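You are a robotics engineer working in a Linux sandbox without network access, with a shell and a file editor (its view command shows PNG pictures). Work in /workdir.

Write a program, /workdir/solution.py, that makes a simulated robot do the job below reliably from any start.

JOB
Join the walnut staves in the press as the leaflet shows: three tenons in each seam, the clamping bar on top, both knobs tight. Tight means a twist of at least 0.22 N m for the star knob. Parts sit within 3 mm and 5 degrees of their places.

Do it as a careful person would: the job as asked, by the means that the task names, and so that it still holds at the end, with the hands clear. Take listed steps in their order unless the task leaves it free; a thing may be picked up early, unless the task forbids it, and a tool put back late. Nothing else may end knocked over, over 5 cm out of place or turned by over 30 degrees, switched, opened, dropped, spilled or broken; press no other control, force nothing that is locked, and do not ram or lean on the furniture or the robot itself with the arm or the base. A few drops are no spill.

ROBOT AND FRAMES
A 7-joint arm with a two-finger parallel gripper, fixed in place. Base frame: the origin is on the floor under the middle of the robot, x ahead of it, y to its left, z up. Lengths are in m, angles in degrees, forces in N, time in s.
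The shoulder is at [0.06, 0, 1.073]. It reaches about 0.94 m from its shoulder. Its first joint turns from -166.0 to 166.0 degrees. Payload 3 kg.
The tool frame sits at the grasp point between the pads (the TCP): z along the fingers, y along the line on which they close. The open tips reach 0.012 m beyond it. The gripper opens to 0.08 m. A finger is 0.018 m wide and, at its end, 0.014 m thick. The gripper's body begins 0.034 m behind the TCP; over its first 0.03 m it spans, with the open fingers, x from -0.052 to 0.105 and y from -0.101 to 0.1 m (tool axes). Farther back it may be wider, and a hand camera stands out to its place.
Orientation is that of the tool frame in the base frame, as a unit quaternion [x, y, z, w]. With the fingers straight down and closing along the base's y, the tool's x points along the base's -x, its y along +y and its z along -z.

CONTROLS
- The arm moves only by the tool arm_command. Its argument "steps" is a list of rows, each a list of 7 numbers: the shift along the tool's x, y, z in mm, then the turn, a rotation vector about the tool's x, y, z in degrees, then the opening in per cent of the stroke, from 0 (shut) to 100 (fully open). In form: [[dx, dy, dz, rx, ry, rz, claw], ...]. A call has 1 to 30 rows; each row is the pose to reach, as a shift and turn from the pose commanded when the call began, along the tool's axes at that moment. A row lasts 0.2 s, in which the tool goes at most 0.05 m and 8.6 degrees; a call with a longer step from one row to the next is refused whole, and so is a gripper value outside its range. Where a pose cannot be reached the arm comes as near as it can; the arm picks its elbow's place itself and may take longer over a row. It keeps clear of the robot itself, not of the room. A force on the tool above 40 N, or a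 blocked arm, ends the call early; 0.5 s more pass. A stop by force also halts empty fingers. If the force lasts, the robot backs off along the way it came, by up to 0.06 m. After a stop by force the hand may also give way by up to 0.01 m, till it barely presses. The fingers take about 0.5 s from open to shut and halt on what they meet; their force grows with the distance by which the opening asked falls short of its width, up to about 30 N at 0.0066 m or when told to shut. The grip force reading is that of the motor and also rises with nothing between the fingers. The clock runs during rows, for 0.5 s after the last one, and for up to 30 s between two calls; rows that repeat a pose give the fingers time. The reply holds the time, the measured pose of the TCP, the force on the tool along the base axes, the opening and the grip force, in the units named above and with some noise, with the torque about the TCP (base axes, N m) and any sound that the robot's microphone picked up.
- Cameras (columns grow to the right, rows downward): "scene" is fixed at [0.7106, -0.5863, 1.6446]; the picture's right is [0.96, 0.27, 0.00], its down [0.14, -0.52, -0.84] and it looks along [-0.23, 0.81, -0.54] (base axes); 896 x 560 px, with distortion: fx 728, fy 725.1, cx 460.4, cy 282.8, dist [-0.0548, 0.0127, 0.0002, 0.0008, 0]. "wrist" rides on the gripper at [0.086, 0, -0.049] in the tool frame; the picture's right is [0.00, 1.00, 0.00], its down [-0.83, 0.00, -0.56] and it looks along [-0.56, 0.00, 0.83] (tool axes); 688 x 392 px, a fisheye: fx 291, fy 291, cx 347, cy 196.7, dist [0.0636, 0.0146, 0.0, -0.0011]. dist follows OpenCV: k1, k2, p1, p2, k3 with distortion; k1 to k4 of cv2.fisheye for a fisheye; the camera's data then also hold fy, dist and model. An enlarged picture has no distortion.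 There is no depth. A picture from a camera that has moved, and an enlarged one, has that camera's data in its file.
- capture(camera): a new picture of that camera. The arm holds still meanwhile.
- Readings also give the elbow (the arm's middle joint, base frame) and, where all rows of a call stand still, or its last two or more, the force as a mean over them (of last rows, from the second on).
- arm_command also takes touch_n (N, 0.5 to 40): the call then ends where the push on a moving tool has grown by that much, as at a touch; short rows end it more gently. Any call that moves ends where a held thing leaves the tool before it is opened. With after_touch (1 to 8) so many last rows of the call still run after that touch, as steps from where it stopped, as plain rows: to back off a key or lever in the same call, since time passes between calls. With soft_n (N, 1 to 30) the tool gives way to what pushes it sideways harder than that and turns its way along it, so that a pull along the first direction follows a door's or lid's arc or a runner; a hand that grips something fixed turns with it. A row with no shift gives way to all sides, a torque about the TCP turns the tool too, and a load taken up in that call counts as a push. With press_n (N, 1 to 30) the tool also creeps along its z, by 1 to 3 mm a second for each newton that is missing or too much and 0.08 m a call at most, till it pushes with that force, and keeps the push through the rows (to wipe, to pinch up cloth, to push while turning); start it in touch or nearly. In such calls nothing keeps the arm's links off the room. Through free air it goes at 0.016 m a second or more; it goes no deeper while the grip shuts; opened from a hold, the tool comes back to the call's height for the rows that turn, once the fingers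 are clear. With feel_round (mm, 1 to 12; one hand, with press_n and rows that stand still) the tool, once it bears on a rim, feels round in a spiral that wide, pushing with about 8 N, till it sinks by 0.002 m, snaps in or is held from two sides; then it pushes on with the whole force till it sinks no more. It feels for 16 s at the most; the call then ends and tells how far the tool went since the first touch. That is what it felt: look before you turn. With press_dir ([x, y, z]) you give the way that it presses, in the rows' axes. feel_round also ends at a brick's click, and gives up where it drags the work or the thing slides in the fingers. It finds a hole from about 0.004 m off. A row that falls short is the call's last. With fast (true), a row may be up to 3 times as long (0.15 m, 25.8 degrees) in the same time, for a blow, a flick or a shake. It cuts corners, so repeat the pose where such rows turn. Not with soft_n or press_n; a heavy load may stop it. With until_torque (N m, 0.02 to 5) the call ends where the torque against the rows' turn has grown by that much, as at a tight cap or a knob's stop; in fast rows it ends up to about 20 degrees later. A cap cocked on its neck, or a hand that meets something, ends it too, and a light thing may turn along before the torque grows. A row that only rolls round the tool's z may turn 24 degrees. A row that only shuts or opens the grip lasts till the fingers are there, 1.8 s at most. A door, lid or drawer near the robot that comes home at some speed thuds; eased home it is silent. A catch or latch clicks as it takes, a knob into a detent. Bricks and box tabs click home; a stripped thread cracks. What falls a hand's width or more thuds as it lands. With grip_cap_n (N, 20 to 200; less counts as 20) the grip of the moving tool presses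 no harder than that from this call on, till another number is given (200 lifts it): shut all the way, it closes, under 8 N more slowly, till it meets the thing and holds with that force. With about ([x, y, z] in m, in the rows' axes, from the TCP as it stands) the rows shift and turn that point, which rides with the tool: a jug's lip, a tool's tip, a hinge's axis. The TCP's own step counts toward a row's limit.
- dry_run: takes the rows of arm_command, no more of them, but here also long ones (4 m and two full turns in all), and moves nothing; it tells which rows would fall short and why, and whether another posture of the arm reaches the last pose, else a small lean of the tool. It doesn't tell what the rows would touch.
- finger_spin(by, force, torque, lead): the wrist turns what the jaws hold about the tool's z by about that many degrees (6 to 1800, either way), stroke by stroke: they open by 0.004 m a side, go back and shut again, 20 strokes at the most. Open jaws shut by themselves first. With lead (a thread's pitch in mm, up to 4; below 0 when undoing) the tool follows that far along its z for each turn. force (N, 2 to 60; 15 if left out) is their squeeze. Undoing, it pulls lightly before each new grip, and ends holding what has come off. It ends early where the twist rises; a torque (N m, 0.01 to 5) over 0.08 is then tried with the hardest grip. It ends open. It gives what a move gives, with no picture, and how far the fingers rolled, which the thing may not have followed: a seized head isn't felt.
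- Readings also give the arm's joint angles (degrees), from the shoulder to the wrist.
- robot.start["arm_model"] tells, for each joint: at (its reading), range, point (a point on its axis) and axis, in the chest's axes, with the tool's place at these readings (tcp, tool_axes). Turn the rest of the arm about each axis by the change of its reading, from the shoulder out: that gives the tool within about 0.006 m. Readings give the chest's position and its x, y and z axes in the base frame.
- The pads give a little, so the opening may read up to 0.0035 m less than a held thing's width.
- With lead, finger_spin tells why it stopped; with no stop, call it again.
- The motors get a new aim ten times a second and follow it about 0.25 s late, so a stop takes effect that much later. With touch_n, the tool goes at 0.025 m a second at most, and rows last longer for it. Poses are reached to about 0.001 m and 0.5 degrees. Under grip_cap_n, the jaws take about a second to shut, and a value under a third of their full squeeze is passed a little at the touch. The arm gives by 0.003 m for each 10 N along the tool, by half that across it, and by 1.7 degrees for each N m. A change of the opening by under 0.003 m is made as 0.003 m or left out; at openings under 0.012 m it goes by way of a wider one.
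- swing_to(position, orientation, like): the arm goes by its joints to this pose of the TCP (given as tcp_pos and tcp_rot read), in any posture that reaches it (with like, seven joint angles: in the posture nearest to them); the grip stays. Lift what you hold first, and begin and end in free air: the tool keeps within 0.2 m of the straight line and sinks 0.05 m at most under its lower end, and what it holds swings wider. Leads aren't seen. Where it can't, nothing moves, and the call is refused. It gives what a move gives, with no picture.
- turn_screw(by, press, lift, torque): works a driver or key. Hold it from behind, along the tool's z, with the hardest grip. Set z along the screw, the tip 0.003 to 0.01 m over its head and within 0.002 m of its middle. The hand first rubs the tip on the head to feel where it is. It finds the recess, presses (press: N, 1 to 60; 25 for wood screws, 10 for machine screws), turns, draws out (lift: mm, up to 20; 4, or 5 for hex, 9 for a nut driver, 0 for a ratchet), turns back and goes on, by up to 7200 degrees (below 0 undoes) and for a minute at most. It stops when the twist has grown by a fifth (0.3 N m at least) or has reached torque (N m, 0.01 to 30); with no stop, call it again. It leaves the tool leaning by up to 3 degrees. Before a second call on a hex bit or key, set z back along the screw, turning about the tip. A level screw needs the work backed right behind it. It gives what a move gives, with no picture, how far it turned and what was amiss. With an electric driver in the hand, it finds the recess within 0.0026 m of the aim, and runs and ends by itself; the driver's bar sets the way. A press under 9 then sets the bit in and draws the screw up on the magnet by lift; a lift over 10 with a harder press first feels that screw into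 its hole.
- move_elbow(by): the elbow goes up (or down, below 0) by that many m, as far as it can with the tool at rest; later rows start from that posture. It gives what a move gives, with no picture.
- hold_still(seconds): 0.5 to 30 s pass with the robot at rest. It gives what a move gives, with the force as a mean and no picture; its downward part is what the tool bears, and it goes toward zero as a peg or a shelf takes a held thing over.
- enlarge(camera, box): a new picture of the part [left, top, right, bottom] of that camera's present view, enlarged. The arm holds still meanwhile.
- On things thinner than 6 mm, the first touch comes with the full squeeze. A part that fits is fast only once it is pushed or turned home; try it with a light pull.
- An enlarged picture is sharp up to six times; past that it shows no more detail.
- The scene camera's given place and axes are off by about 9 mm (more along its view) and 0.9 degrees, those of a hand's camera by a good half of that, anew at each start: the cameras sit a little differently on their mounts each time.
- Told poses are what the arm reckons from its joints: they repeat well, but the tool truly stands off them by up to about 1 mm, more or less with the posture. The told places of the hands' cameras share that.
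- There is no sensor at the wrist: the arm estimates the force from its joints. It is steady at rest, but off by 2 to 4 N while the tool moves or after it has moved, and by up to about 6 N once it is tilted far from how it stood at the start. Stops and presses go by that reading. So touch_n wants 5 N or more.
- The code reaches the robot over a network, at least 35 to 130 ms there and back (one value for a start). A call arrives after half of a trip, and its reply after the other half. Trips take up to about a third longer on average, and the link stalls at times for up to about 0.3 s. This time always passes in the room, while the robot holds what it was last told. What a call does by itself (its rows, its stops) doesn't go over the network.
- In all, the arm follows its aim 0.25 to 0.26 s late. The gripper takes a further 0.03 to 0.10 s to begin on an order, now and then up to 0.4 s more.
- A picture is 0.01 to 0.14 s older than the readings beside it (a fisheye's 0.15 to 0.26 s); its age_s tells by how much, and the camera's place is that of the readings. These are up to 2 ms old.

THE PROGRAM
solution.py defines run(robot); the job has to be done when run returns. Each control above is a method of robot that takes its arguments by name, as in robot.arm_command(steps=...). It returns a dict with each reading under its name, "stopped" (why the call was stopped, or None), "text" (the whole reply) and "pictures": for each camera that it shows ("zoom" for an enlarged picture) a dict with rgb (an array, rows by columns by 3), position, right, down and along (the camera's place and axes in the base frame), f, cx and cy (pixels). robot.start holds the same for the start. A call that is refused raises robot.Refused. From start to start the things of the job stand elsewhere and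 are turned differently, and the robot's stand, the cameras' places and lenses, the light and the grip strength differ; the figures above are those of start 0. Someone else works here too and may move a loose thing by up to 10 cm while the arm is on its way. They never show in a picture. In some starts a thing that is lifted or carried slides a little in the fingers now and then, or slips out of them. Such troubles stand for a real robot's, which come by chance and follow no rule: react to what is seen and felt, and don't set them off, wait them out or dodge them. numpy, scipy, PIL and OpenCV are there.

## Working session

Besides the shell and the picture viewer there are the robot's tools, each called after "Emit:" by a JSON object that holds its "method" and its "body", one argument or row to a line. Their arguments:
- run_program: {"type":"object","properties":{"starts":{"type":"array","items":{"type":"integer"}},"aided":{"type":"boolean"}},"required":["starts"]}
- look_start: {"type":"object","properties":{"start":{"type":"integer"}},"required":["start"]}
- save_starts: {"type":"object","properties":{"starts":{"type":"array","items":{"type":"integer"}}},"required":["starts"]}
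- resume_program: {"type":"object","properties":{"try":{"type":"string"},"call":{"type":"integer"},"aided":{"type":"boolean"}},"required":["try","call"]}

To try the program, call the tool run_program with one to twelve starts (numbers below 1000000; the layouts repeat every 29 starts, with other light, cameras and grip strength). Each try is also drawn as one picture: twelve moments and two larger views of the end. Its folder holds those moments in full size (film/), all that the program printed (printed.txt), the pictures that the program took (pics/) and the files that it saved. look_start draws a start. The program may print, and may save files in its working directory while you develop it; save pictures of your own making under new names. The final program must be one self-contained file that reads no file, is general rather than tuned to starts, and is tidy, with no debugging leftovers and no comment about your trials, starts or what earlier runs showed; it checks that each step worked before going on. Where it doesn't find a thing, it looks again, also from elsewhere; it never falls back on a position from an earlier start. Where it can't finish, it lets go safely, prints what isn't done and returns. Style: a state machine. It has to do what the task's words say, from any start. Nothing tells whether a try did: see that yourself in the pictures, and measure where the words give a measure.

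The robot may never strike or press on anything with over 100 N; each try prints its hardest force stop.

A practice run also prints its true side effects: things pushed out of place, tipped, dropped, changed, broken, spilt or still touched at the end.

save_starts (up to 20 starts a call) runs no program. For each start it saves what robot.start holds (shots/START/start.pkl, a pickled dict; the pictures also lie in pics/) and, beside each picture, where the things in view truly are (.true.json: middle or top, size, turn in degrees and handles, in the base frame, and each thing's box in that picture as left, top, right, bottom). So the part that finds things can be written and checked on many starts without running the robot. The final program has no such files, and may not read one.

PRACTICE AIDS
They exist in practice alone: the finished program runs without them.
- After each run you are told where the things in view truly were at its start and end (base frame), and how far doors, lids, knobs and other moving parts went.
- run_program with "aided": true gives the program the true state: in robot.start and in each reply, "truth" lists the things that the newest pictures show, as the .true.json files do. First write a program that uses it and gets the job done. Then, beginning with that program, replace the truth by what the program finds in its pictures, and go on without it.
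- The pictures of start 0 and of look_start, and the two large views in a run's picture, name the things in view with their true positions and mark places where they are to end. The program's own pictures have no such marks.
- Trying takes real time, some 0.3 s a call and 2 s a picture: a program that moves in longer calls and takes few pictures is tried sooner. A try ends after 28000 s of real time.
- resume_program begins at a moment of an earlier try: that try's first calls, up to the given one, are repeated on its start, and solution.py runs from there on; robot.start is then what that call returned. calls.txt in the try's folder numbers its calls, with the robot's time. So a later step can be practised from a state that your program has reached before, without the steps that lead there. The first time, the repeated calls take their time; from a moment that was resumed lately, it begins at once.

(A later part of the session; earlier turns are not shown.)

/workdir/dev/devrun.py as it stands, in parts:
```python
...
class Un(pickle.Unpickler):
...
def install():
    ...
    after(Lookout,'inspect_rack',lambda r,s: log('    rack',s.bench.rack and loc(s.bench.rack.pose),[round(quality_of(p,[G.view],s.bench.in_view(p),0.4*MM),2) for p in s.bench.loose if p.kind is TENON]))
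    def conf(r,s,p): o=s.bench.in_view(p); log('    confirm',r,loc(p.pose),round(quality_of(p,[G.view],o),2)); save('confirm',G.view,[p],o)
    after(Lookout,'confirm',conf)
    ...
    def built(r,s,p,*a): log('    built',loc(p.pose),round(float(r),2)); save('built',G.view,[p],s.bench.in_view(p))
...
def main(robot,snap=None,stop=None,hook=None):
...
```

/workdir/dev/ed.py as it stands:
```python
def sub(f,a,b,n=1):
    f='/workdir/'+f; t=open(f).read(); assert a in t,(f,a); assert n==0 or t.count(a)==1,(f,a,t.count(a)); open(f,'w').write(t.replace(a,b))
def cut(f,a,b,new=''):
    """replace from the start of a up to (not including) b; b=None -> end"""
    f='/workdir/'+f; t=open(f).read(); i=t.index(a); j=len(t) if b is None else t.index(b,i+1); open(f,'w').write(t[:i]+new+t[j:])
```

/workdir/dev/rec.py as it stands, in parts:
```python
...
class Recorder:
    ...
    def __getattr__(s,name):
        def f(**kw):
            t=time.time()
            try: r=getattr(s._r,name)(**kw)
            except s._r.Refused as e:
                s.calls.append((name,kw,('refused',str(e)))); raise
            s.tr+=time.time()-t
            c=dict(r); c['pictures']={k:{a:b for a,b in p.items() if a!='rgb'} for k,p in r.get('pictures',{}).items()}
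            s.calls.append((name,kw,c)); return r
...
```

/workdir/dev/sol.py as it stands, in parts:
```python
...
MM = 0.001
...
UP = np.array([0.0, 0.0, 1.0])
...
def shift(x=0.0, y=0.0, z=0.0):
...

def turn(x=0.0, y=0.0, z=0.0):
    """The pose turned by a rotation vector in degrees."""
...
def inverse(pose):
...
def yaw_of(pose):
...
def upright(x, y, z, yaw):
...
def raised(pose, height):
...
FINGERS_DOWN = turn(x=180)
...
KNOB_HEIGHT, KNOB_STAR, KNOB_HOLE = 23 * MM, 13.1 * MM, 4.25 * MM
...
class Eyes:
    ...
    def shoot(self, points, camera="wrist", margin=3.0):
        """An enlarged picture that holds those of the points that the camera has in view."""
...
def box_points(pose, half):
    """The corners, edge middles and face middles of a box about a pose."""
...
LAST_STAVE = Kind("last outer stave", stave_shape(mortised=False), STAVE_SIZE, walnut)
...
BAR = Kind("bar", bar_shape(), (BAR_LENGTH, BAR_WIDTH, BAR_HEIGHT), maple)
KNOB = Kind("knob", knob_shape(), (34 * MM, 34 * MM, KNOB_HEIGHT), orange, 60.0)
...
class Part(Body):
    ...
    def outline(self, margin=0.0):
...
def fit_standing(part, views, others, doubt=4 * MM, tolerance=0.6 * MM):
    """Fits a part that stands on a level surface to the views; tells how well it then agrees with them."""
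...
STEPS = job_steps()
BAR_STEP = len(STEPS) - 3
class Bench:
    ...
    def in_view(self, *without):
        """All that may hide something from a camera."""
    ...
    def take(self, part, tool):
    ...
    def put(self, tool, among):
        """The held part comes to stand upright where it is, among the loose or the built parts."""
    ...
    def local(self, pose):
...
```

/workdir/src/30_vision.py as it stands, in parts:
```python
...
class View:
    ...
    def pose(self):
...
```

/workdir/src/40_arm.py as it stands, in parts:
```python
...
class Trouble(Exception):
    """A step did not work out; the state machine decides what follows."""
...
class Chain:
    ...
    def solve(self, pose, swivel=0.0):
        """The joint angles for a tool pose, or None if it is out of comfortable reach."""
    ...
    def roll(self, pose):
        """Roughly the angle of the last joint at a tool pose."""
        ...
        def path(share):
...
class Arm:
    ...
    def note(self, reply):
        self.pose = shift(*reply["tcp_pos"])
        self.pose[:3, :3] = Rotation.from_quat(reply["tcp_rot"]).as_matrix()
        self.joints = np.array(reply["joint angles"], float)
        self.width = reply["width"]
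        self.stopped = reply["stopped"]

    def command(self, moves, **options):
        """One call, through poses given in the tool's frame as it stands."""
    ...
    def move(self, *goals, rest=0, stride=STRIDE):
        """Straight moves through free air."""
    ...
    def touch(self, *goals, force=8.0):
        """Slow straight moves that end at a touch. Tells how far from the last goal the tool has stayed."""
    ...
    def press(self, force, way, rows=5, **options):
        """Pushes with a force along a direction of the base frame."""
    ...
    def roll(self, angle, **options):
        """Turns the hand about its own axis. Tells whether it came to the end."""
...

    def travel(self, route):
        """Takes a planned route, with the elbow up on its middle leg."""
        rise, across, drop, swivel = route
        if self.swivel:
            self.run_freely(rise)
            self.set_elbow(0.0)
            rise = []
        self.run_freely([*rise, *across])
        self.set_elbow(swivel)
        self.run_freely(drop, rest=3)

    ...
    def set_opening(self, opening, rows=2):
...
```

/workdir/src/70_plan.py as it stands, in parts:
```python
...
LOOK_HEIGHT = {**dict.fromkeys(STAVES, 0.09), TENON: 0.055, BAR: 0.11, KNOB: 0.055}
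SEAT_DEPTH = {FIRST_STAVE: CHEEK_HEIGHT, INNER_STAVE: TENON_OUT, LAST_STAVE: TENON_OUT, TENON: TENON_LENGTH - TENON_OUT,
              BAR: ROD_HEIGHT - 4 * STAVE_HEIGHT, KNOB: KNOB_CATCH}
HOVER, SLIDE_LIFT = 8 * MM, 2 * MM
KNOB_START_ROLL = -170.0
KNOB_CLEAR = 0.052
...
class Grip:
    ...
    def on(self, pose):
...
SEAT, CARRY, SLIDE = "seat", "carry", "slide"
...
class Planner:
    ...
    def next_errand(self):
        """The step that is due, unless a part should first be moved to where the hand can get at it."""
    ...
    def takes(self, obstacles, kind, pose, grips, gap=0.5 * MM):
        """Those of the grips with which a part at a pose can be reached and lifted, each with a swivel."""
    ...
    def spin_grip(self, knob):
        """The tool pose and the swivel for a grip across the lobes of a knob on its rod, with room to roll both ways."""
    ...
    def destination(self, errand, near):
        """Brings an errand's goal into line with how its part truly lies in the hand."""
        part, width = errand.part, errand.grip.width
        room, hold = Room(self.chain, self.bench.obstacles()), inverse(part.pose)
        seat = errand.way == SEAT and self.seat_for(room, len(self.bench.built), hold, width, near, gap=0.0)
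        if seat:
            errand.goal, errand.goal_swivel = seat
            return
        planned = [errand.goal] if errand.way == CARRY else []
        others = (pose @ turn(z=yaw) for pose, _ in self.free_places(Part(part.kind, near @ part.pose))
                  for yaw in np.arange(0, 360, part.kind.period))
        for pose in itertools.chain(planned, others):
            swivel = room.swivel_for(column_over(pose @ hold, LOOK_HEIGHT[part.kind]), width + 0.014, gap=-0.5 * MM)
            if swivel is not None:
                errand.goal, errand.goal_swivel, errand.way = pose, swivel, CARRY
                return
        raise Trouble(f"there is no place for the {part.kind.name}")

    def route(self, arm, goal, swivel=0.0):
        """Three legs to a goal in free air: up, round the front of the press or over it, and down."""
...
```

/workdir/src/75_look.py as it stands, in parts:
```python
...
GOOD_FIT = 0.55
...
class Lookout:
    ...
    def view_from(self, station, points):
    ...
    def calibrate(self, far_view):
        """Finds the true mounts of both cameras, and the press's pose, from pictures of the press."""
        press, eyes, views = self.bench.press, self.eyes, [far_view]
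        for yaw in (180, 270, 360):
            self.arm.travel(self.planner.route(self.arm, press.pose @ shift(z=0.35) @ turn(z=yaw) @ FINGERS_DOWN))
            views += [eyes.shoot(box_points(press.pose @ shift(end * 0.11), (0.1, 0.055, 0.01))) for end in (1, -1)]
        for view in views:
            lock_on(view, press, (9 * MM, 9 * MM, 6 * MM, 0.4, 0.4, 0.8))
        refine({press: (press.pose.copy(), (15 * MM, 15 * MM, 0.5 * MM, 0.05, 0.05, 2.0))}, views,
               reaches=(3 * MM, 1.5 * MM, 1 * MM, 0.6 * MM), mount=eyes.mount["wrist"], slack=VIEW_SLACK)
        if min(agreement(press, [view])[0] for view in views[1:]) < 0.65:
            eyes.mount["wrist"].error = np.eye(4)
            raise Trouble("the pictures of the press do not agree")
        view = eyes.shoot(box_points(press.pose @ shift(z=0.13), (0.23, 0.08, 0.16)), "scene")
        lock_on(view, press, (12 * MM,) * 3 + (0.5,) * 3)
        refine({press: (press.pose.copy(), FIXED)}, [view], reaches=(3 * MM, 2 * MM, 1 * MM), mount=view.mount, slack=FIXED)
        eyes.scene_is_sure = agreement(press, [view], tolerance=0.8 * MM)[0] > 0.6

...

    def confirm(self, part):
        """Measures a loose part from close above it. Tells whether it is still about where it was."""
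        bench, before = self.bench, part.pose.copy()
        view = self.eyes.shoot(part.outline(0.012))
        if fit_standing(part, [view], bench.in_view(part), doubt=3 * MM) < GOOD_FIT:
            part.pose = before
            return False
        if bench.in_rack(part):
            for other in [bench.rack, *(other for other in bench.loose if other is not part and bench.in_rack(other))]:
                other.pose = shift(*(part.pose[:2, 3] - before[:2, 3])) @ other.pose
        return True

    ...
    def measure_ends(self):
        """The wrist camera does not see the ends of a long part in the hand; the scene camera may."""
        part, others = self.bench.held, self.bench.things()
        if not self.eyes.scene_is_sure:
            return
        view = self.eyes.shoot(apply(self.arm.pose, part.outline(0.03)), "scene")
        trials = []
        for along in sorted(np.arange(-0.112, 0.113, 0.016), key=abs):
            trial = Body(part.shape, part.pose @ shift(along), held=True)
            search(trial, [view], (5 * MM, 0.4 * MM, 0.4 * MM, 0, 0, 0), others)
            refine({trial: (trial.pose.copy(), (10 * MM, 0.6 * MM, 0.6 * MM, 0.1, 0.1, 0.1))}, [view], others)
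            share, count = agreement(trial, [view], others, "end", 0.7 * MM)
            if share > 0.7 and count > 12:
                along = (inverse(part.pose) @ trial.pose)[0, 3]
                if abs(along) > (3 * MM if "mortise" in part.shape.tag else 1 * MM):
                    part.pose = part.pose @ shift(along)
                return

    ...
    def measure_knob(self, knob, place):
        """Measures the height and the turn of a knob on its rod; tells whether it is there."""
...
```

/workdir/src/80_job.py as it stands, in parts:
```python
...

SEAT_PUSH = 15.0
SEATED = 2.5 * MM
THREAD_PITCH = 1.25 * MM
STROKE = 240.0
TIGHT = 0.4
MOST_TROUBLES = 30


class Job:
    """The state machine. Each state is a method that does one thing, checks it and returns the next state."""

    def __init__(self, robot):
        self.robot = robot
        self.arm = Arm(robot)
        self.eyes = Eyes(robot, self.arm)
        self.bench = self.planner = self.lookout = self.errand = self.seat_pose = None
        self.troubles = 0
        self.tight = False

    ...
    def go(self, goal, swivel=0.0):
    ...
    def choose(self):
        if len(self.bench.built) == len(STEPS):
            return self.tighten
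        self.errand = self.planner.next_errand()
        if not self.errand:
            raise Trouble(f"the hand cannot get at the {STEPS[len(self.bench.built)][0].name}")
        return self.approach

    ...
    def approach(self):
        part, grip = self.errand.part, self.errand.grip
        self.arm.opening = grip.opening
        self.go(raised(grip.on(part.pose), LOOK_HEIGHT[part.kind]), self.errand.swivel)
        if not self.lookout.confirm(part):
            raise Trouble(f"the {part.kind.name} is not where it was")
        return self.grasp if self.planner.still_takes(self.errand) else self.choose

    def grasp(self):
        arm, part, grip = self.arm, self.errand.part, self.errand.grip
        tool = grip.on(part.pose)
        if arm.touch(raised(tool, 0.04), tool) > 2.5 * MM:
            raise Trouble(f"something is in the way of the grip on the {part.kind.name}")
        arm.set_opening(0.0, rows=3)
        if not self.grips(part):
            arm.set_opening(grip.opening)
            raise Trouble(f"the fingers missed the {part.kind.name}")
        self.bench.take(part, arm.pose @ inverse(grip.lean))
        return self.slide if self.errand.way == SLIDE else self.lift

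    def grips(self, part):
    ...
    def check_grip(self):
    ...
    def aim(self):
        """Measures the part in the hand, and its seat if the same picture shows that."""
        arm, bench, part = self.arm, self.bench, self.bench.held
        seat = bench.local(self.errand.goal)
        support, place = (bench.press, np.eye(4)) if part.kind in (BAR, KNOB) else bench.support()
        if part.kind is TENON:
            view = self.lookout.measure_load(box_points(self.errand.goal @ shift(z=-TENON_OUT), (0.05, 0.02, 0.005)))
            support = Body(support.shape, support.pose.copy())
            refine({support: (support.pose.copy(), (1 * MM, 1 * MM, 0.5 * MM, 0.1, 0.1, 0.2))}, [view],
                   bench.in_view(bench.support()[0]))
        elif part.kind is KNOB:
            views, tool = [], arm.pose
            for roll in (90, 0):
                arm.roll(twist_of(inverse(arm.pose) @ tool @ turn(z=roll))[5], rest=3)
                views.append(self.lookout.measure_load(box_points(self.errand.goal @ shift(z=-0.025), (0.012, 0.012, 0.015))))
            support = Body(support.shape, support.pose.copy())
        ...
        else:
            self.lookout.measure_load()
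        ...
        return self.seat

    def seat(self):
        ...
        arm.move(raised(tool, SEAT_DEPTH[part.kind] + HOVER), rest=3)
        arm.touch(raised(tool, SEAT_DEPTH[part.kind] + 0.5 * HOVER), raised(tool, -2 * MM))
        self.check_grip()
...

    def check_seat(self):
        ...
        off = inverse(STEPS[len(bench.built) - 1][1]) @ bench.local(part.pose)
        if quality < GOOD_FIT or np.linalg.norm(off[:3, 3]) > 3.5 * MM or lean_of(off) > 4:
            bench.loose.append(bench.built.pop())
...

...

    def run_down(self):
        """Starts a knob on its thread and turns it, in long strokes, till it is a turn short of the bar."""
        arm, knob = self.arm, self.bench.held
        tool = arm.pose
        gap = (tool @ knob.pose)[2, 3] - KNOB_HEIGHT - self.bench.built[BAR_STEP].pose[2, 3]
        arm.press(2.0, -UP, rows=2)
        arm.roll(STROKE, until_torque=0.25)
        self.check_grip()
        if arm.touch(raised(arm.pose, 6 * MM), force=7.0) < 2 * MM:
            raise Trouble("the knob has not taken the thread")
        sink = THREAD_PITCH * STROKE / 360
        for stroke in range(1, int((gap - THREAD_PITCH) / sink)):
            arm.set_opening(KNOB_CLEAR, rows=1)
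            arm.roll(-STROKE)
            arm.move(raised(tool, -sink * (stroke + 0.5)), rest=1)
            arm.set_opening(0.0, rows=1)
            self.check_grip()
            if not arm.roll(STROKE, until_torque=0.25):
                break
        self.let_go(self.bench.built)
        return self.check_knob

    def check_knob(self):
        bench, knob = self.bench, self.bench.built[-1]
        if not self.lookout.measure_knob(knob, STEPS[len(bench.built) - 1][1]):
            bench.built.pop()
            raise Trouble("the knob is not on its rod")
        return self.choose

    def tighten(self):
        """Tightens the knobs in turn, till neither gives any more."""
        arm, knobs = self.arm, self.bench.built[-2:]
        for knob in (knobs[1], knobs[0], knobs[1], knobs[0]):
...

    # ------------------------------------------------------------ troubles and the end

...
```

```bash
cd /workdir; cat > /tmp/e1.py <<'P'
from ed import *
sub('src/75_look.py','''        press, eyes, views = self.bench.press, self.eyes, [far_view]
        for yaw in (180, 270, 360):
            self.arm.travel(self.planner.route(self.arm, press.pose @ shift(z=0.35) @ turn(z=yaw) @ FINGERS_DOWN))
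''','''        press, eyes, chain, views = self.bench.press, self.eyes, self.arm.chain, [far_view]
        stations = [press.pose @ upright(0, 0, 0.35, yaw) @ FINGERS_DOWN for yaw in (0, 90, 180, 270)]
        for station in sorted((tool for tool in stations if chain.solve(tool) is not None), key=chain.roll):
            self.arm.travel(self.planner.route(self.arm, station))
''')
sub('src/75_look.py','''    def confirm(self, part):
        """Measures a loose part from close above it. Tells whether it is still about where it was."""
        bench, before = self.bench, part.pose.copy()
        view = self.eyes.shoot(part.outline(0.012))
        if fit_standing(part, [view], bench.in_view(part), doubt=3 * MM) < GOOD_FIT:
''','''    def end_views(self, part, yaw):
        """Close views of both ends of a long part, if possible with the hand at the given yaw."""
        ends = [part.pose @ shift(side * (part.kind.length / 2 - 0.012)) for side in (1, -1)]
        views = []
        for end in sorted(ends, key=lambda end: np.linalg.norm((end - self.arm.pose)[:3, 3])):
            stations = self.stations(end[:3, 3], (0.22, 0.3, 0.4), yaw + np.array([0, 90, -90, 180]), (22, 34, 10))
            views += [self.view_from(station, box_points(end, (0.04, 0.035, 0.02))) for station in itertools.islice(stations, 1)]
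        return views

    def confirm(self, part, views):
        """Measures a loose part from close above it, with any other views. Tells whether it is still about where it was."""
        bench, before = self.bench, part.pose.copy()
        views = [*views, self.eyes.shoot(part.outline(0.012))]
        if fit_standing(part, views, bench.in_view(part), doubt=3 * MM) < GOOD_FIT:
''')
sub('src/75_look.py','''                if abs(along) > (3 * MM if "mortise" in part.shape.tag else 1 * MM):
''','''                if abs(along) > 2.5 * MM:
''')
sub('src/70_plan.py','KNOB_START_ROLL = -170.0','KNOB_START_ROLL = -140.0')
cut('src/80_job.py','SEAT_PUSH','class Job','''SEAT_PUSH = 15.0
SEATED = 2.5 * MM
THREAD_PITCH = 1.25 * MM
TIGHT = 0.45
MOST_TROUBLES = 30
MOST_ERRANDS = 70


''')
sub('src/80_job.py','''        self.troubles = 0
''','''        self.troubles = self.errands = self.misses = 0
''')
sub('src/80_job.py','''        self.errand = self.planner.next_errand()
''','''        self.errands += 1
        if self.errands > MOST_ERRANDS:
            return self.give_up
        self.errand = self.planner.next_errand()
''')
sub('src/80_job.py','''        self.arm.opening = grip.opening
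        self.go(raised(grip.on(part.pose), LOOK_HEIGHT[part.kind]), self.errand.swivel)
        if not self.lookout.confirm(part):
''','''        tool = grip.on(part.pose)
        self.arm.opening = grip.opening
        plain = part.kind in (BAR, LAST_STAVE) and self.errand.way == SEAT
        views = self.lookout.end_views(part, yaw_of(tool)) if plain else []
        self.go(raised(tool, LOOK_HEIGHT[part.kind]), self.errand.swivel)
        if not self.lookout.confirm(part, views):
''')
sub('src/80_job.py','''        self.bench.take(part, arm.pose @ inverse(grip.lean))
''','''        self.bench.take(part, arm.pose @ inverse(grip.lean))
        self.misses = 0
''')
cut('src/80_job.py','''        arm.touch(raised(tool, SEAT_DEPTH[part.kind] + 0.5 * HOVER)''','''        if part.kind is KNOB:
            return self.run_down''','''        arm.touch(raised(tool, SEAT_DEPTH[part.kind] + 0.5 * HOVER), raised(tool, -3 * MM))
        self.check_grip()
        if arm.pose[2, 3] > tool[2, 3] + SEATED / 2:
            arm.press(6.0 if part.kind is KNOB else SEAT_PUSH, -UP)
        if arm.pose[2, 3] > tool[2, 3] + SEATED:
            arm.press(10.0, -UP, feel_round=3)
        self.check_grip()
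        if arm.pose[2, 3] > tool[2, 3] + SEATED:
            self.misses += 1
            if self.misses > 2:
                self.errand.way, self.errand.goal = CARRY, None
            raise Trouble(f"the {part.kind.name} does not go down into its seat")
''')
sub('src/70_plan.py','''        planned = [errand.goal] if errand.way == CARRY else []''','''        planned = [errand.goal] if errand.way == CARRY and errand.goal is not None else []''')
sub('src/80_job.py','np.linalg.norm(off[:3, 3]) > 3.5 * MM or','np.abs(off[:3, 3]).max() > 4.5 * MM or')
cut('src/80_job.py','    def run_down','    def check_knob','''    def run_down(self):
        """Starts a knob on its thread, tries it with a light pull, and spins it down till it is a turn short of the bar."""
        arm, bench = self.arm, self.bench
        arm.roll(120)
        self.check_grip()
        tool = arm.pose
        if arm.touch(raised(tool, 6 * MM), force=7.0) < 2 * MM:
            raise Trouble("the knob has not taken the thread")
        arm.move(tool)
        bench.put(tool, bench.built)
        knob = bench.built[-1]
        gap = (STEPS[-1][1] - STEPS[BAR_STEP][1])[2, 3] - KNOB_HEIGHT - THREAD_PITCH * 4 / 3
        for _ in range(2):
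            if self.spin(180 * gap / THREAD_PITCH):
                break
        knob.pose = raised(knob.pose, arm.pose[2, 3] - tool[2, 3])
        self.leave_knob()
        return self.check_knob

    def spin(self, angle):
        """Spins the knob between the fingers; tells whether its twist has risen to the tight one."""
        self.arm.note(self.robot.finger_spin(by=angle, force=20, torque=TIGHT, lead=THREAD_PITCH / MM))
        self.arm.opening = KNOB_CLEAR
        if self.arm.stopped and "twist" not in self.arm.stopped:
            raise Trouble(f"the knob does not spin: {self.arm.stopped}")
        return bool(self.arm.stopped)

    def leave_knob(self):
        self.arm.set_opening(KNOB_CLEAR)
        self.arm.move(raised(self.arm.pose, LOOK_HEIGHT[KNOB]), rest=3, stride=0.03)

''')
cut('src/80_job.py','    def tighten','    # ------------------------------------------------------------ troubles','''    def reach_knob(self, knob):
        """Brings the open fingers round a knob on its rod, square to two pairs of its lobes."""
        self.arm.opening = KNOB_CLEAR
        tool, swivel = self.planner.spin_grip(knob)
        self.go(raised(tool, LOOK_HEIGHT[KNOB]), swivel)
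        if not self.lookout.measure_knob(knob, self.bench.local(knob.pose)):
            raise Trouble("the knob cannot be made out on its rod")
        tool, swivel = self.planner.spin_grip(knob)
        if self.arm.touch(raised(tool, 0.03), tool) > 2.5 * MM:
            raise Trouble("something is in the way of the knob")

    def tighten(self):
        """Tightens the knobs in turn, till neither gives any more."""
        firm = 0
        for knob in 5 * self.bench.built[:BAR_STEP:-1]:
            self.reach_knob(knob)
            rose = self.spin(720 if not firm else 360)
            firm = firm + 1 if rose else 0
            self.leave_knob()
            if firm == 4:
                return self.prove
        raise Trouble("the knobs do not get tight")

    def prove(self):
        """Gives each knob a last slow bit of a turn, and reads the twist that this takes."""
        arm = self.arm
        for knob in self.bench.built[BAR_STEP + 1:]:
            self.reach_knob(knob)
            free = arm.twist_while_rolling(-3, 3)
            arm.set_opening(0.0, rows=3)
            twist = arm.twist_while_rolling(6, 1.5, 1.5, 1.5, 1.5, skip=1) - free
            print("twist", twist)
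            self.leave_knob()
        self.tight = True
        return self.retire

''')
sub('src/40_arm.py','''        self.width = reply["width"]
''','''        self.width, self.moment = reply["width"], np.array(reply["moment"], float)
''')
sub('src/40_arm.py','''    def travel(self, route):''','''    def twist_while_rolling(self, *angles, skip=0):
        """Rolls the hand by small angles; gives the mean torque that stood against it after them."""
        twists = []
        for angle in angles:
            self.command([turn(z=angle)] * 3)
            twists.append(-self.moment @ self.pose[:3, 2])
        print(np.round(twists,2))
        return np.mean(twists[skip:])

    def travel(self, route):''')
P
PYTHONPATH=dev python3 /tmp/e1.py && ./build.sh
cat > solution.py <<'P'
import sys; sys.path.insert(0,'/workdir/dev')
def run(robot):
    import devrun; devrun.main(robot,stop=lambda job,name: job.troubles>=3)
P
cp solution.py dev/stub.py
sed -i 's/def conf(r,s,p):/def conf(r,s,p,*a):/' dev/devrun.py; python3 -c "import sys; sys.path.insert(0,'dev'); import sol"
```

```text
(no output)
```

Emit:
{"method": "run_program", "body": {
  "starts": [13,3,0,28]
}}

```text
start 13: the program ran to its end; ended at 1158 s after 438 calls; force stops 0; side effects: none; picture: runs/017_start13/film.png
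truly, at the start (base frame, m): outer walnut stave middle [0.501, 0.46, 0.768], turned -1.0 degrees; small loose tenon middle [0.384, -0.115, 0.772], turned -82.0 degrees; small loose tenon middle [0.431, -0.108, 0.772], turned -82.0 degrees; small loose tenon middle [0.479, -0.101, 0.772], turned -82.0 degrees; inner walnut stave middle [0.513, 0.681, 0.768], turned 13.0 degrees; small loose tenon middle [0.39, -0.156, 0.772], turned -82.0 degrees; small loose tenon middle [0.437, -0.149, 0.772], turned -82.0 degrees; small loose tenon middle [0.485, -0.143, 0.772], turned -82.0 degrees; inner walnut stave middle [0.514, -0.038, 0.768], turned 3.0 degrees; small loose tenon middle [0.396, -0.198, 0.772], turned -82.0 degrees; small loose tenon middle [0.443, -0.191, 0.772], turned -82.0 degrees; small loose tenon middle [0.491, -0.184, 0.772], turned -82.0 degrees; outer walnut stave middle [0.506, 0.57, 0.768], turned -1.0 degrees; maple clamping bar middle [0.444, 0.195, 0.751], turned -94.0 degrees; star knob middle [0.361, 0.175, 0.751], turned -156.0 degrees; star knob middle [0.369, 0.365, 0.751], turned -16.0 degrees
truly, at the end (base frame, m): outer walnut stave middle [0.562, 0.21, 0.786], turned -90.0 degrees; inner walnut stave middle [0.563, 0.211, 0.898], turned -90.0 degrees; inner walnut stave middle [0.562, 0.21, 0.842], turned -90.0 degrees; outer walnut stave middle [0.563, 0.211, 0.954], turned -90.0 degrees; maple clamping bar middle [0.563, 0.21, 0.993], turned -90.0 degrees; star knob middle [0.562, 0.036, 1.015], turned -167.0 degrees; star knob middle [0.562, 0.384, 1.015], turned 60.0 degrees
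[0.1  0.17]
[1.22 1.43 1.37 1.31 1.4 ]
twist 1.2422900458118948
[0.08 0.14]
[1.23 1.24 1.1  1.04 1.05]
twist 0.99788029704167
The panel is joined and both knobs are tight.
real 1103s, of that in calls 1081s, 438 calls
sim time 1158.1

start 3: the program ran to its end; ended at 925 s after 427 calls; force stops 0; side effects: none; picture: runs/017_start3/film.png
truly, at the start (base frame, m): outer walnut stave middle [0.156, 0.672, 0.768], turned 44.0 degrees; small loose tenon middle [0.592, 0.225, 0.772], turned -49.0 degrees; small loose tenon middle [0.628, 0.257, 0.772], turned -49.0 degrees; small loose tenon middle [0.664, 0.289, 0.772], turned -49.0 degrees; inner walnut stave middle [0.027, 0.822, 0.768], turned 46.0 degrees; small loose tenon middle [0.62, 0.194, 0.772], turned -49.0 degrees; small loose tenon middle [0.656, 0.226, 0.772], turned -49.0 degrees; small loose tenon middle [0.692, 0.257, 0.772], turned -49.0 degrees; inner walnut stave middle [0.597, 0.347, 0.768], turned 53.0 degrees; small loose tenon middle [0.648, 0.162, 0.772], turned -49.0 degrees; small loose tenon middle [0.684, 0.194, 0.772], turned -49.0 degrees; small loose tenon middle [0.72, 0.226, 0.772], turned -49.0 degrees; outer walnut stave middle [0.094, 0.742, 0.768], turned 43.0 degrees; maple clamping bar middle [0.29, 0.473, 0.751], turned -44.0 degrees; star knob middle [0.332, 0.736, 0.751], turned 84.0 degrees; star knob middle [0.269, 0.401, 0.751], turned 20.0 degrees
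truly, at the end (base frame, m): outer walnut stave middle [0.39, 0.546, 0.786], turned -45.0 degrees; inner walnut stave middle [0.389, 0.547, 0.898], turned -45.0 degrees; inner walnut stave middle [0.389, 0.547, 0.842], turned 135.0 degrees; outer walnut stave middle [0.389, 0.547, 0.954], turned -45.0 degrees; maple clamping bar middle [0.39, 0.546, 0.993], turned -45.0 degrees; star knob middle [0.332, 0.736, 0.751], turned 84.0 degrees; star knob middle [0.267, 0.669, 1.017], turned -115.0 degrees; tenon holder middle [0.655, 0.225, 0.752], turned -49.0 degrees; extractor switch middle [0.922, 0.017, 0.991], turned to -25.0 degrees (shut -25.0, open 25.0)
truly, parts that move: extractor switch turns from -25 (shut) to 25 (open) degrees: -25 at the start, -25 to -25 on the way, -25 at the end
Trouble in state carry: the arm was stopped: stopped in row 3: the held thing left the tool; the commanded pose is now the measured one
Trouble in state choose: the hand cannot get at the knob
Trouble in state choose: the hand cannot get at the knob
stopped on purpose
real 845s, of that in calls 775s, 427 calls
sim time 924.9

start 0: the program ran to its end; ended at 1410 s after 509 calls; force stops 0; side effects: none; picture: runs/017_start0/film.png
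truly, at the start (base frame, m): outer walnut stave middle [0.226, 0.735, 0.768], turned 49.0 degrees; small loose tenon middle [0.663, 0.353, 0.772], turned -43.0 degrees; small loose tenon middle [0.696, 0.389, 0.772], turned -43.0 degrees; small loose tenon middle [0.728, 0.424, 0.772], turned -43.0 degrees; inner walnut stave middle [0.079, 0.833, 0.768], turned 35.0 degrees; small loose tenon middle [0.694, 0.325, 0.772], turned -43.0 degrees; small loose tenon middle [0.727, 0.36, 0.772], turned -43.0 degrees; small loose tenon middle [0.759, 0.396, 0.772], turned -43.0 degrees; inner walnut stave middle [0.562, 0.357, 0.768], turned 41.0 degrees; small loose tenon middle [0.725, 0.297, 0.772], turned -43.0 degrees; small loose tenon middle [0.758, 0.332, 0.772], turned -43.0 degrees; small loose tenon middle [0.79, 0.367, 0.772], turned -43.0 degrees; outer walnut stave middle [0.193, 0.798, 0.768], turned 49.0 degrees; maple clamping bar middle [0.366, 0.494, 0.751], turned -48.0 degrees; star knob middle [0.205, 0.531, 0.751], turned -28.0 degrees; star knob middle [0.387, 0.362, 0.751], turned 141.0 degrees
truly, at the end (base frame, m): outer walnut stave middle [0.426, 0.581, 0.786], turned -45.0 degrees; inner walnut stave middle [0.425, 0.582, 0.898], turned -45.0 degrees; inner walnut stave middle [0.426, 0.581, 0.842], turned -45.0 degrees; outer walnut stave middle [0.425, 0.582, 0.954], turned -45.0 degrees; maple clamping bar middle [0.426, 0.58, 0.993], turned 135.0 degrees; star knob middle [0.303, 0.704, 1.015], turned 45.0 degrees; star knob middle [0.549, 0.458, 1.015], turned 128.0 degrees
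Trouble in state seat: the tenon does not go down into its seat
Trouble in state tighten: the knob does not spin: the grip shut on nothing
[0.15 0.1 ]
[0.56 0.59 0.52 0.54 0.62]
twist 0.4423826928906085
[-0.02  0.07]
[0.47 0.5  0.58 0.62 0.38]
twist 0.4936339159312998
The panel is joined and both knobs are tight.
real 1357s, of that in calls 1326s, 509 calls
sim time 1409.5

start 28: the program ran to its end; ended at 16398 s after 16683 calls; force stops 0; side effects: none; picture: runs/017_start28/film.png
truly, at the start (base frame, m): outer walnut stave middle [0.238, 0.681, 0.768], turned 41.0 degrees; small loose tenon middle [0.562, 0.226, 0.772], turned -59.0 degrees; small loose tenon middle [0.603, 0.251, 0.772], turned -59.0 degrees; small loose tenon middle [0.644, 0.275, 0.772], turned -59.0 degrees; inner walnut stave middle [0.07, 0.801, 0.768], turned -168.0 degrees; small loose tenon middle [0.584, 0.19, 0.772], turned -59.0 degrees; small loose tenon middle [0.625, 0.215, 0.772], turned -59.0 degrees; small loose tenon middle [0.666, 0.239, 0.772], turned -59.0 degrees; inner walnut stave middle [0.847, 0.424, 0.768], turned -29.0 degrees; small loose tenon middle [0.605, 0.154, 0.772], turned -59.0 degrees; small loose tenon middle [0.646, 0.179, 0.772], turned -59.0 degrees; small loose tenon middle [0.688, 0.203, 0.772], turned -59.0 degrees; outer walnut stave middle [0.199, 0.74, 0.768], turned 49.0 degrees; maple clamping bar middle [0.406, 0.448, 0.751], turned -42.0 degrees; star knob middle [0.529, 0.68, 0.751], turned 169.0 degrees; star knob middle [0.345, 0.376, 0.751], turned 27.0 degrees
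truly, at the end (base frame, m): outer walnut stave middle [0.461, 0.547, 0.786], turned -45.0 degrees; small loose tenon middle [0.562, 0.226, 0.772], turned -59.0 degrees; small loose tenon middle [0.603, 0.251, 0.772], turned -59.0 degrees; small loose tenon middle [0.644, 0.275, 0.772], turned -59.0 degrees; inner walnut stave middle [0.07, 0.801, 0.768], turned -168.0 degrees; small loose tenon middle [0.584, 0.19, 0.772], turned -59.0 degrees; small loose tenon middle [0.625, 0.215, 0.772], turned -59.0 degrees; small loose tenon middle [0.59, 0.533, 0.744], turned -45.0 degrees; inner walnut stave middle [0.847, 0.424, 0.768], turned -29.0 degrees; small loose tenon middle [0.532, 0.476, 0.813], turned -45.0 degrees; small loose tenon middle [0.461, 0.546, 0.813], turned -45.0 degrees; small loose tenon middle [0.39, 0.618, 0.813], turned 135.0 degrees; outer walnut stave middle [0.199, 0.74, 0.768], turned 49.0 degrees; maple clamping bar middle [0.788, 0.194, 0.751], turned -135.0 degrees; star knob middle [0.313, 0.454, 0.751], turned -165.0 degrees; star knob middle [0.345, 0.376, 0.751], turned 27.0 degrees
Trouble in state check_seat: the tenon does not sit in its place
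Trouble in state carry: the arm was stopped: stopped in row 3: the held thing left the tool; the commanded pose is now the measured one
Trouble in state survey: not found: tenon
stopped on purpose
real 19317s, of that in calls 18874s, 16683 calls
sim time 16398.4
```

```bash
cd /workdir; cat > /tmp/e.py <<'P'
from ed import *
sub('dev/rec.py','''            t=time.time()
            try: r=''','''            t=time.time()
            if len(s.calls)>1100 or t-s.t0>2400: print('CALL LIMIT'); raise SystemExit
            try: r=''')
P
PYTHONPATH=dev python3 /tmp/e.py; du -sh runs/017_start28; df -h . | tail -1; dev/lg 017_start28 0 99999 'errand|TROUBLE' | head -40;  dev/lg 017_start28 0 99999 'errand|TROUBLE' | wc -l
```

```text
8.0G	runs/017_start28
/dev/vda        252G   11G   71G  13% /
[55 91s] errand carry knob at [-47.1 143.5 5 0 0 -25] o0 d4 p22 l0 open51 sw0/50 cost3.1 -> [-40 -170 5 0 0 0]
[73 135s] errand carry bar at [30.5 -107.9 4.3 0 0.1 3.3] o0 d7 p0 l0 open46 sw0/0 cost0.0 -> [480 -20 4.2 0 0 -90]
[92 179s] errand seat first outer stave at [-253.1 -62.8 37.2 0 0.1 85.9] o0 d16 p0 l0 open38 sw0/0 cost0.0 -> [0 0 56 0 0 0]
[115 230s] errand seat tenon at [402.2 -82.8 35 0 0 166.3] o0 d4 p0 l0 open22 sw0/0 cost0.0 -> [-100 0 75.2 0 0 0]
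[136 276s] errand seat tenon at [389.5 -128.1 34.9 0 0 166] o0 d4 p0 l0 open22 sw0/0 cost0.0 -> [0 0 75.2 0 0 180]
[155 316s] errand seat tenon at [378.2 -174.6 34.9 0 0 166] o0 d4 p0 l0 open22 sw0/0 cost0.0 -> [100 0 75.2 0 0 180]
[172 355s] TROUBLE check_seat the tenon does not sit in its place
[192 389s] errand seat tenon at [361.8 -72.5 35.2 -0.1 0 166.1] o0 d4 p0 l0 open22 sw0/0 cost0.0 -> [100 0 75.2 0 0 180]
[258 474s] errand seat tenon at [98.1 -119.4 22.1 0 0 179.8] o0 d4 p0 l0 open22 sw0/0 cost0.0 -> [100 0 75.2 0 0 180]
[16616 16275s] TROUBLE carry the arm was stopped: stopped in row 3: the held thing left the tool; the commanded pose is now the measured one
[16681 16393s] TROUBLE survey not found: tenon
11
```

```bash
cd /workdir; dev/lg 017_start28 155 285 | head -90; dev/lg 017_start28 16600 16700 | head -30; cd runs/017_start28; ls pics | wc -l; python3 - <<'P'
import os,glob
for d in ('pics','ov','snap'):
    for f in glob.glob(d+'/*'):
        n=int(os.path.basename(f).split('_')[0])
        if (d!='pics' and 300<n<16590) : os.remove(f)
P
ls pics | sort -n | sed -n '100p;200p;1000p'
```

```text
[155 316s] built [-0.5 -0.7 74.8 0.1 0.1 -179.8] 0.98
[155 316s] choose
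[155 316s] errand seat tenon at [378.2 -174.6 34.9 0 0 166] o0 d4 p0 l0 open22 sw0/0 cost0.0 -> [100 0 75.2 0 0 180]
[155 316s] approach
[158 325s] confirm True [378.2 -175 34.7 0 0 165.8] 1.0
[158 325s] grasp
[159 329s] touch [-0.6 0.4 0.3 0 -0.1 0] F [0.6, 1.7, -0.4] w 0.0214
[160 331s] lift
[162 332s] load [-0.33 0.26 -0.9 0.58 -0.09 0.12] [1 64] w 0.0074
[162 332s] carry
[164 339s] aim
[165 339s] load [-0.02 0.27 -0.72 0.68 -0.11 0.16] [0.97 64] w 0.0074
[165 339s] seat
[167 342s] stop: stopped in row 8: the force on the tool changed by as much as was asked; the commanded pose now lies on the row's line, as far along as the tool got heard: None F [0.5, -1.6
[167 342s] touch [-0.5 1.7 -24.1 0.1 0.1 0] F [0.5, -1.6, 0.9] w 0.0074
[168 344s] press {} [-0.4 -0.5 6.1 0.1 0.4 0] F [-0.2, 0.0, 0.1] w 0.0074
[169 351s] stop: stopped in row 5: it sank and bears again, or is held from two sides; the commanded pose is now the measured one heard: None F [1.4, 1.9, -0.5] w 0.0074 at [100.9 -3 71.6]
[169 351s] press {'feel_round': 3} [-1.3 2.8 0.4 -1.2 0.2 0.2] F [1.4, 1.9, -0.5] w 0.0074
[171 355s] check_seat
[172 355s] built [99.8 -1.5 75.5 0.1 -0.2 -179] 0.48
[172 355s] TROUBLE check_seat the tenon does not sit in its place
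[172 355s] recover
[174 359s] touch [0.1 0.4 -0.7 0 0 0] F [0.3, 0.4, -2.3] w 0.0314
[174 359s] survey
[189 379s] leaflet [-370.9 154.1 -18 60.9 1.2 0.3]
[189 379s] stock last outer stave [-323 -47.6 37.6 0.2 0.1 93.6] 0.97
[189 379s] stock inner stave [-456.9 -96.5 37.7 0.3 0.2 56.8] 0.98
[189 379s] stock inner stave [359.3 187.1 38.3 0.2 0.1 16.4] 0.99
[189 379s] stock knob [37.9 -201.3 5.2 0 0 12.6] 0.64
[189 379s] stock knob [-40.5 -169.8 4.6 0 0 0.2] 0.68
[189 379s] stock bar [479.9 -17.6 4.2 0.2 0 -90] 0.98
[189 379s] stock tenon [99.8 -1.5 75.5 0.1 -0.2 -179] 0.31
[189 379s] stock rack [349.8 -118.3 7.3 -0.1 -0.1 166] 1.0
[192 389s] rack [350.3 -118.7 7.3 -0.1 0 166] [0.0, (0.79), (0.91), (0.99), (0.87), (0.94), (0.99)]
[192 389s] choose
[192 389s] errand seat tenon at [361.8 -72.5 35.2 -0.1 0 166.1] o0 d4 p0 l0 open22 sw0/0 cost0.0 -> [100 0 75.2 0 0 180]
[192 389s] approach
[197 400s] confirm True [360.2 -71.3 35 0 0 165.9] 0.99
[197 400s] grasp
[198 404s] touch [-0.5 0.2 0.2 0 0 0.2] F [-0.3, -0.2, -1.3] w 0.0224
[199 406s] lift
[201 408s] load [-0.73 0.4 -1.03 -0.6 0.04 0.08] [0.98 58] w 0.0074
[201 408s] carry
[203 415s] aim
[204 415s] load [-0.64 0.38 -0.98 -0.34 0.01 0.09] [0.97 65] w 0.0074
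[204 415s] seat
[204 415s] carry
[206 418s] aim
[207 418s] load [1.63 0.4 0.15 -0.55 -0.89 -0.06] [0.96 57] w 0.0073
[207 418s] seat
[207 418s] carry
[209 421s] aim
[210 421s] load [1.02 0.36 -0.16 -0.38 -0.77 -0.01] [0.95 55] w 0.0073
[210 421s] seat
[210 421s] carry
[212 424s] aim
[213 424s] load [0.48 0.36 -0.43 -0.25 -0.59 -0.07] [0.96 55] w 0.0073
[213 424s] seat
[213 424s] carry
[215 427s] aim
[216 427s] load [2.05 0.38 0.38 -0.5 -1.19 -0.08] [0.93 58] w 0.0073
[216 427s] seat
[216 427s] carry
[218 430s] aim
[219 430s] load [2.64 0.39 0.66 -0.5 -1.52 -0.03] [0.92 60] w 0.0073
[219 430s] seat
[219 430s] carry
[221 433s] aim
[222 433s] load [2.72 0.4 0.73 0.03 -1.58 0.07] [0.84 62] w 0.0073
[222 433s] seat
[222 433s] carry
[224 436s] aim
[225 436s] load [0.53 0.36 -0.36 -0.36 -0.55 -0.14] [0.95 58] w 0.0073
[225 436s] seat
[225 436s] carry
[227 439s] aim
[228 439s] load [-0.36 0.34 -0.82 0.01 -0.37 -0.04] [0.95 64] w 0.0073
[228 439s] seat
[228 439s] carry
[230 442s] aim
[231 442s] load [2 0.34 0.37 -0.32 -1.28 -0.08] [0.94 67] w 0.0073
[231 442s] seat
[231 442s] carry
[233 445s] aim
[234 445s] load [1.86 0.35 0.3 -0.79 -1.36 -0.24] [0.89 62] w 0.0073
[234 445s] seat
[234 445s] carry
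[236 448s] aim
[237 448s] load [2.19 0.38 0.51 -0.3 -1.43 -0.16] [0.95 57] w 0.0073
[237 448s] seat
[16601 16263s] aim
[16602 16263s] load [-3.45 0.22 -14.95 3.71 -8.41 -0.25] [0.99 75] w 0.0067
[16602 16263s] seat
[16602 16263s] carry
[16604 16265s] aim
[16605 16265s] load [-2.87 0.21 -14.51 3.96 -8.38 0.03] [1 76] w 0.0067
[16605 16265s] seat
[16605 16265s] carry
[16607 16268s] aim
[16608 16268s] load [-2.31 0.21 -14.1 4.32 -8.44 0.47] [0.95 76] w 0.0067
[16608 16268s] seat
[16608 16268s] carry
[16610 16270s] aim
[16611 16270s] load [-3.51 0.15 -14.82 4.84 -7.88 0.36] [1 75] w 0.0067
[16611 16270s] seat
[16611 16270s] carry
[16613 16273s] aim
[16614 16273s] load [-3.1 0.16 -14.54 4.83 -7.95 0.54] [0.97 75] w 0.0067
[16614 16273s] seat
[16614 16273s] carry
[16616 16275s] stop: stopped in row 3: the held thing left the tool; the commanded pose is now the measured one heard: None F [1.6, 2.5, -1.4] w 0.0 at [95.3 -0.8 122.5]
[16616 16275s] TROUBLE carry the arm was stopped: stopped in row 3: the held thing left the tool; the commanded pose is now the measured one
[16616 16275s] recover
[16618 16280s] touch [-0.2 0 -0.1 0 0 0] F [-0.6, 3.4, -1.6] w 0.01
[16618 16280s] survey
[16633 16301s] leaflet [-370.9 154.1 -18 60.9 1.2 0.3]
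[16633 16301s] stock last outer stave [-322.7 -47.7 38.1 0.2 0.2 93.6] 0.97
[16633 16301s] stock inner stave [-456.4 -96.7 38.3 0.3 0.2 56.8] 0.97
[16633 16301s] stock inner stave [359.1 187.1 38.6 0.2 0.2 16.4] 0.98
[16633 16301s] stock knob [37.7 -201.2 5.3 0 0 12.7] 0.63
11080
224_zoom.png
389_zoom.png
1611_zoom.png
```

```bash
cd /workdir; dev/lg 017_start3 335 999 | grep -v stock | head -70; echo ======; dev/lg 017_start0 0 999 'TROUBLE|errand' | cut -c1-170
```

```text
[344 673s] confirm True [-348.8 -72.2 37 0.2 0.2 87.9] 0.83
[344 673s] grasp
[345 679s] touch [-0.2 -0.5 -0.3 -0.1 0.1 0] F [0.0, 0.2, 1.3] w 0.0384
[346 680s] lift
[348 682s] load [-0.41 0.44 -0.24 0.08 0.02 -0.3] [1 58] w 0.024
[348 682s] carry
[350 690s] aim
[351 690s] load [-0.41 0.36 -0.63 0.06 -0.24 -0.23] [1 60] w 0.024
[352 690s] ends [-0.41 0.36 -0.63 0.06 -0.24 -0.23] [0.73 29]
[352 690s] seat
[354 694s] touch [-0.1 -0.1 -2.3 0.2 0 0] F [1.5, 1.6, 3.3] w 0.024
[356 698s] check_seat
[357 698s] built [-4.3 0.1 221.2 -0.2 0.1 0.1] 1.0
[357 698s] choose
[357 698s] errand seat bar at [-29 -139.7 4.1 0.1 0.2 1.3] o0 d7 p0 l0 open46 sw0/0 cost0.0 -> [0 0 246 0 0 0]
[357 698s] approach
[366 716s] confirm True [-29.4 -139.7 3.7 0.1 0.2 1.3] 0.59
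[366 716s] grasp
[367 722s] touch [0.1 -0.3 -0.4 0 0.2 -0.2] F [1.0, 0.5, 1.4] w 0.0458
[368 724s] lift
[370 725s] load [-0.66 0.38 -0.78 0.12 0.19 -0.33] [1 59] w 0.032
[370 725s] carry
[372 731s] aim
[373 731s] load [-0.66 0.41 -0.67 0.13 0.26 -0.33] [1 60] w 0.032
[374 731s] ends [-0.66 0.41 -0.67 0.13 0.26 -0.33] [0.97 46]
[374 731s] seat
[376 736s] touch [-0.2 -0.2 -2.3 -0.1 -0.2 0.2] F [-0.4, -0.1, 3.0] w 0.032
[378 741s] check_seat
[379 741s] built [2 -0.4 245.5 -0.1 0.3 -0.2] 1.0
[379 741s] choose
[379 741s] errand seat knob at [100.6 -208.4 4.8 0 0 5.2] o0 d4 p0 l0 open51 sw0/0 cost0.0 -> [-174 0 276 0 0 90]
[379 741s] approach
[382 748s] confirm True [100.9 -208 5 0 0 4.8] 0.98
[382 748s] grasp
[383 752s] touch [0.4 -0.7 0 0.1 -0.1 0.2] F [1.3, 0.6, 0.1] w 0.0509
[384 753s] lift
[386 755s] load [-0.24 0.4 -0.3 0.12 -0.29 0.13] [0.97 152] w 0.0365
[386 755s] carry
[388 762s] aim
[390 764s] load [-0.24 0.39 -0.31 0.13 -0.12 0] [0.97 152] w 0.0365
[392 766s] load [-4.47 -0.1 -1.48 0.37 -1.93 2.38] [0.97 160] w 0.0365
[392 766s] seat
[394 770s] stop: stopped in row 8: the force on the tool changed by as much as was asked; the commanded pose now lies on the row's line, as far along as the tool got heard: None F [0.8, 0.2,
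[394 770s] touch [0.5 -0.4 -3.8 0 -0.1 0.4] F [0.8, 0.2, 0.7] w 0.0365
[394 770s] run_down
[396 773s] stop: stopped in row 4: the force on the tool changed by as much as was asked; the commanded pose now lies on the row's line, as far along as the tool got heard: None F [-0.1, -6.
[396 773s] touch [-0.2 -0.2 6.1 0.1 0.3 0] F [-0.1, -6.1, 1.6] w 0.0365
[401 883s] check_knob
[402 883s] built [-173.8 -1.6 270.6 0 0 -10.1] 1.0
[402 883s] choose
[402 883s] errand None
[402 883s] TROUBLE choose the hand cannot get at the knob
[402 883s] recover
[404 890s] touch [-0.2 -0.4 0.5 0 0 0] F [2.0, -0.7, -3.5] w 0.0621
[404 890s] survey
[422 911s] leaflet [-359.7 156.9 -14.4 61.3 -0.1 -1]
[425 918s] rack [414.2 -38.5 6.9 -0.2 -0.1 176.1] [(0.65)]
[425 918s] choose
[425 918s] errand None
[425 918s] TROUBLE choose the hand cannot get at the knob
[425 918s] recover
[427 925s] touch [-0.2 -0.4 0.7 0 0 0] F [0.0, 2.2, -2.6] w 0.072
======
[56 97s] errand carry bar at [18.8 -104.1 3.6 -0.2 0 177.3] o18 d7 p0 l0 open46 sw0/0 cost0.5 -> [480 -20 3.7 0 0 -90]
[69 133s] errand seat first outer stave at [-249.4 -31.3 37.4 -0.1 0.1 94.2] o-18 d16 p0 l0 open38 sw0/0 cost0.5 -> [0 0 56 0 0 0]
[90 178s] errand seat tenon at [328.2 6.8 34.6 0 -0.1 2.2] o0 d4 p0 l0 open22 sw0/0 cost0.0 -> [-100 0 75.2 0 0 0]
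[105 209s] errand seat tenon at [327.3 55.5 34.7 0 0 2.1] o0 d4 p0 l0 open22 sw25/0 cost0.0 -> [0 0 75.2 0 0 0]
[125 246s] errand seat tenon at [371.4 10.1 34.7 0 -0.1 2.1] o0 d4 p0 l0 open22 sw0/0 cost0.0 -> [100 0 75.2 0 0 180]
[142 282s] errand seat inner stave at [253.5 -61.8 37.4 -0.2 0 86.5] o0 d16 p0 l0 open38 sw0/0 cost0.0 -> [0 0 112 0 0 0]
[160 322s] errand seat tenon at [369.3 57.2 34.7 0 -0.1 2.5] o0 d4 p0 l0 open22 sw0/0 cost0.0 -> [-100 0 131.2 0 0 0]
[175 355s] errand seat tenon at [413.2 11.5 34.7 0 -0.1 2.7] o0 d4 p0 l0 open22 sw0/0 cost0.0 -> [0 0 131.2 0 0 0]
[190 388s] errand seat tenon at [411.5 59 34.8 0 0 2.5] o0 d4 p0 l0 open22 sw0/0 cost0.0 -> [100 0 131.2 0 0 180]
[208 426s] errand seat inner stave at [-423.4 -65.6 37.2 0.1 0.3 80.1] o-72 d16 p0 l0 open38 sw0/0 cost2.0 -> [0 0 168 0 0 0]
[229 469s] errand seat tenon at [326.2 103.7 34.7 0 -0.1 2] o0 d4 p0 l3 open23 sw50/0 cost1.5 -> [-100 0 187.2 0 0 0]
[252 514s] TROUBLE seat the tenon does not go down into its seat
[263 530s] errand seat tenon at [367.2 105.7 34.7 0 -0.1 2.2] o0 d1 p0 l3 open23 sw0/0 cost2.0 -> [0 0 187.2 0 0 0]
[266 538s] errand seat tenon at [367.8 106.3 34.7 0 -0.1 1.6] o0 d4 p-8 l-3 open23 sw0/0 cost2.6 -> [0 0 187.2 0 0 0]
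[285 575s] errand seat tenon at [406.9 107.8 34.8 0 -0.1 1.9] o0 d4 p-8 l-6 open25 sw0/0 cost4.1 -> [100 0 187.2 0 0 0]
[300 606s] errand seat last outer stave at [-317.4 -10.9 37.1 0.1 0.2 94.5] o-18 d16 p0 l0 open38 sw0/0 cost0.5 -> [0 0 224 0 0 0]
[310 626s] errand seat last outer stave at [-318.1 -9.2 37.9 0 0.3 94.6] o-36 d16 p0 l0 open38 sw0/0 cost1.0 -> [0 0 224 0 0 0]
[330 661s] errand seat bar at [480.7 -19.5 3.7 0 0.1 -90.1] o0 d7 p0 l0 open46 sw0/0 cost0.0 -> [0 0 246 0 0 0]
[358 726s] errand seat knob at [-119.9 -191.2 5.1 0 0 17.5] o0 d4 p0 l0 open51 sw0/0 cost0.0 -> [-174 0 276 0 0 90]
[383 870s] errand seat knob at [127 -182.2 5.2 0 0 6.3] o0 d4 p0 l0 open51 sw0/0 cost0.0 -> [174 0 276 0 0 60]
[428 1165s] TROUBLE tighten the knob does not spin: the grip shut on nothing
```

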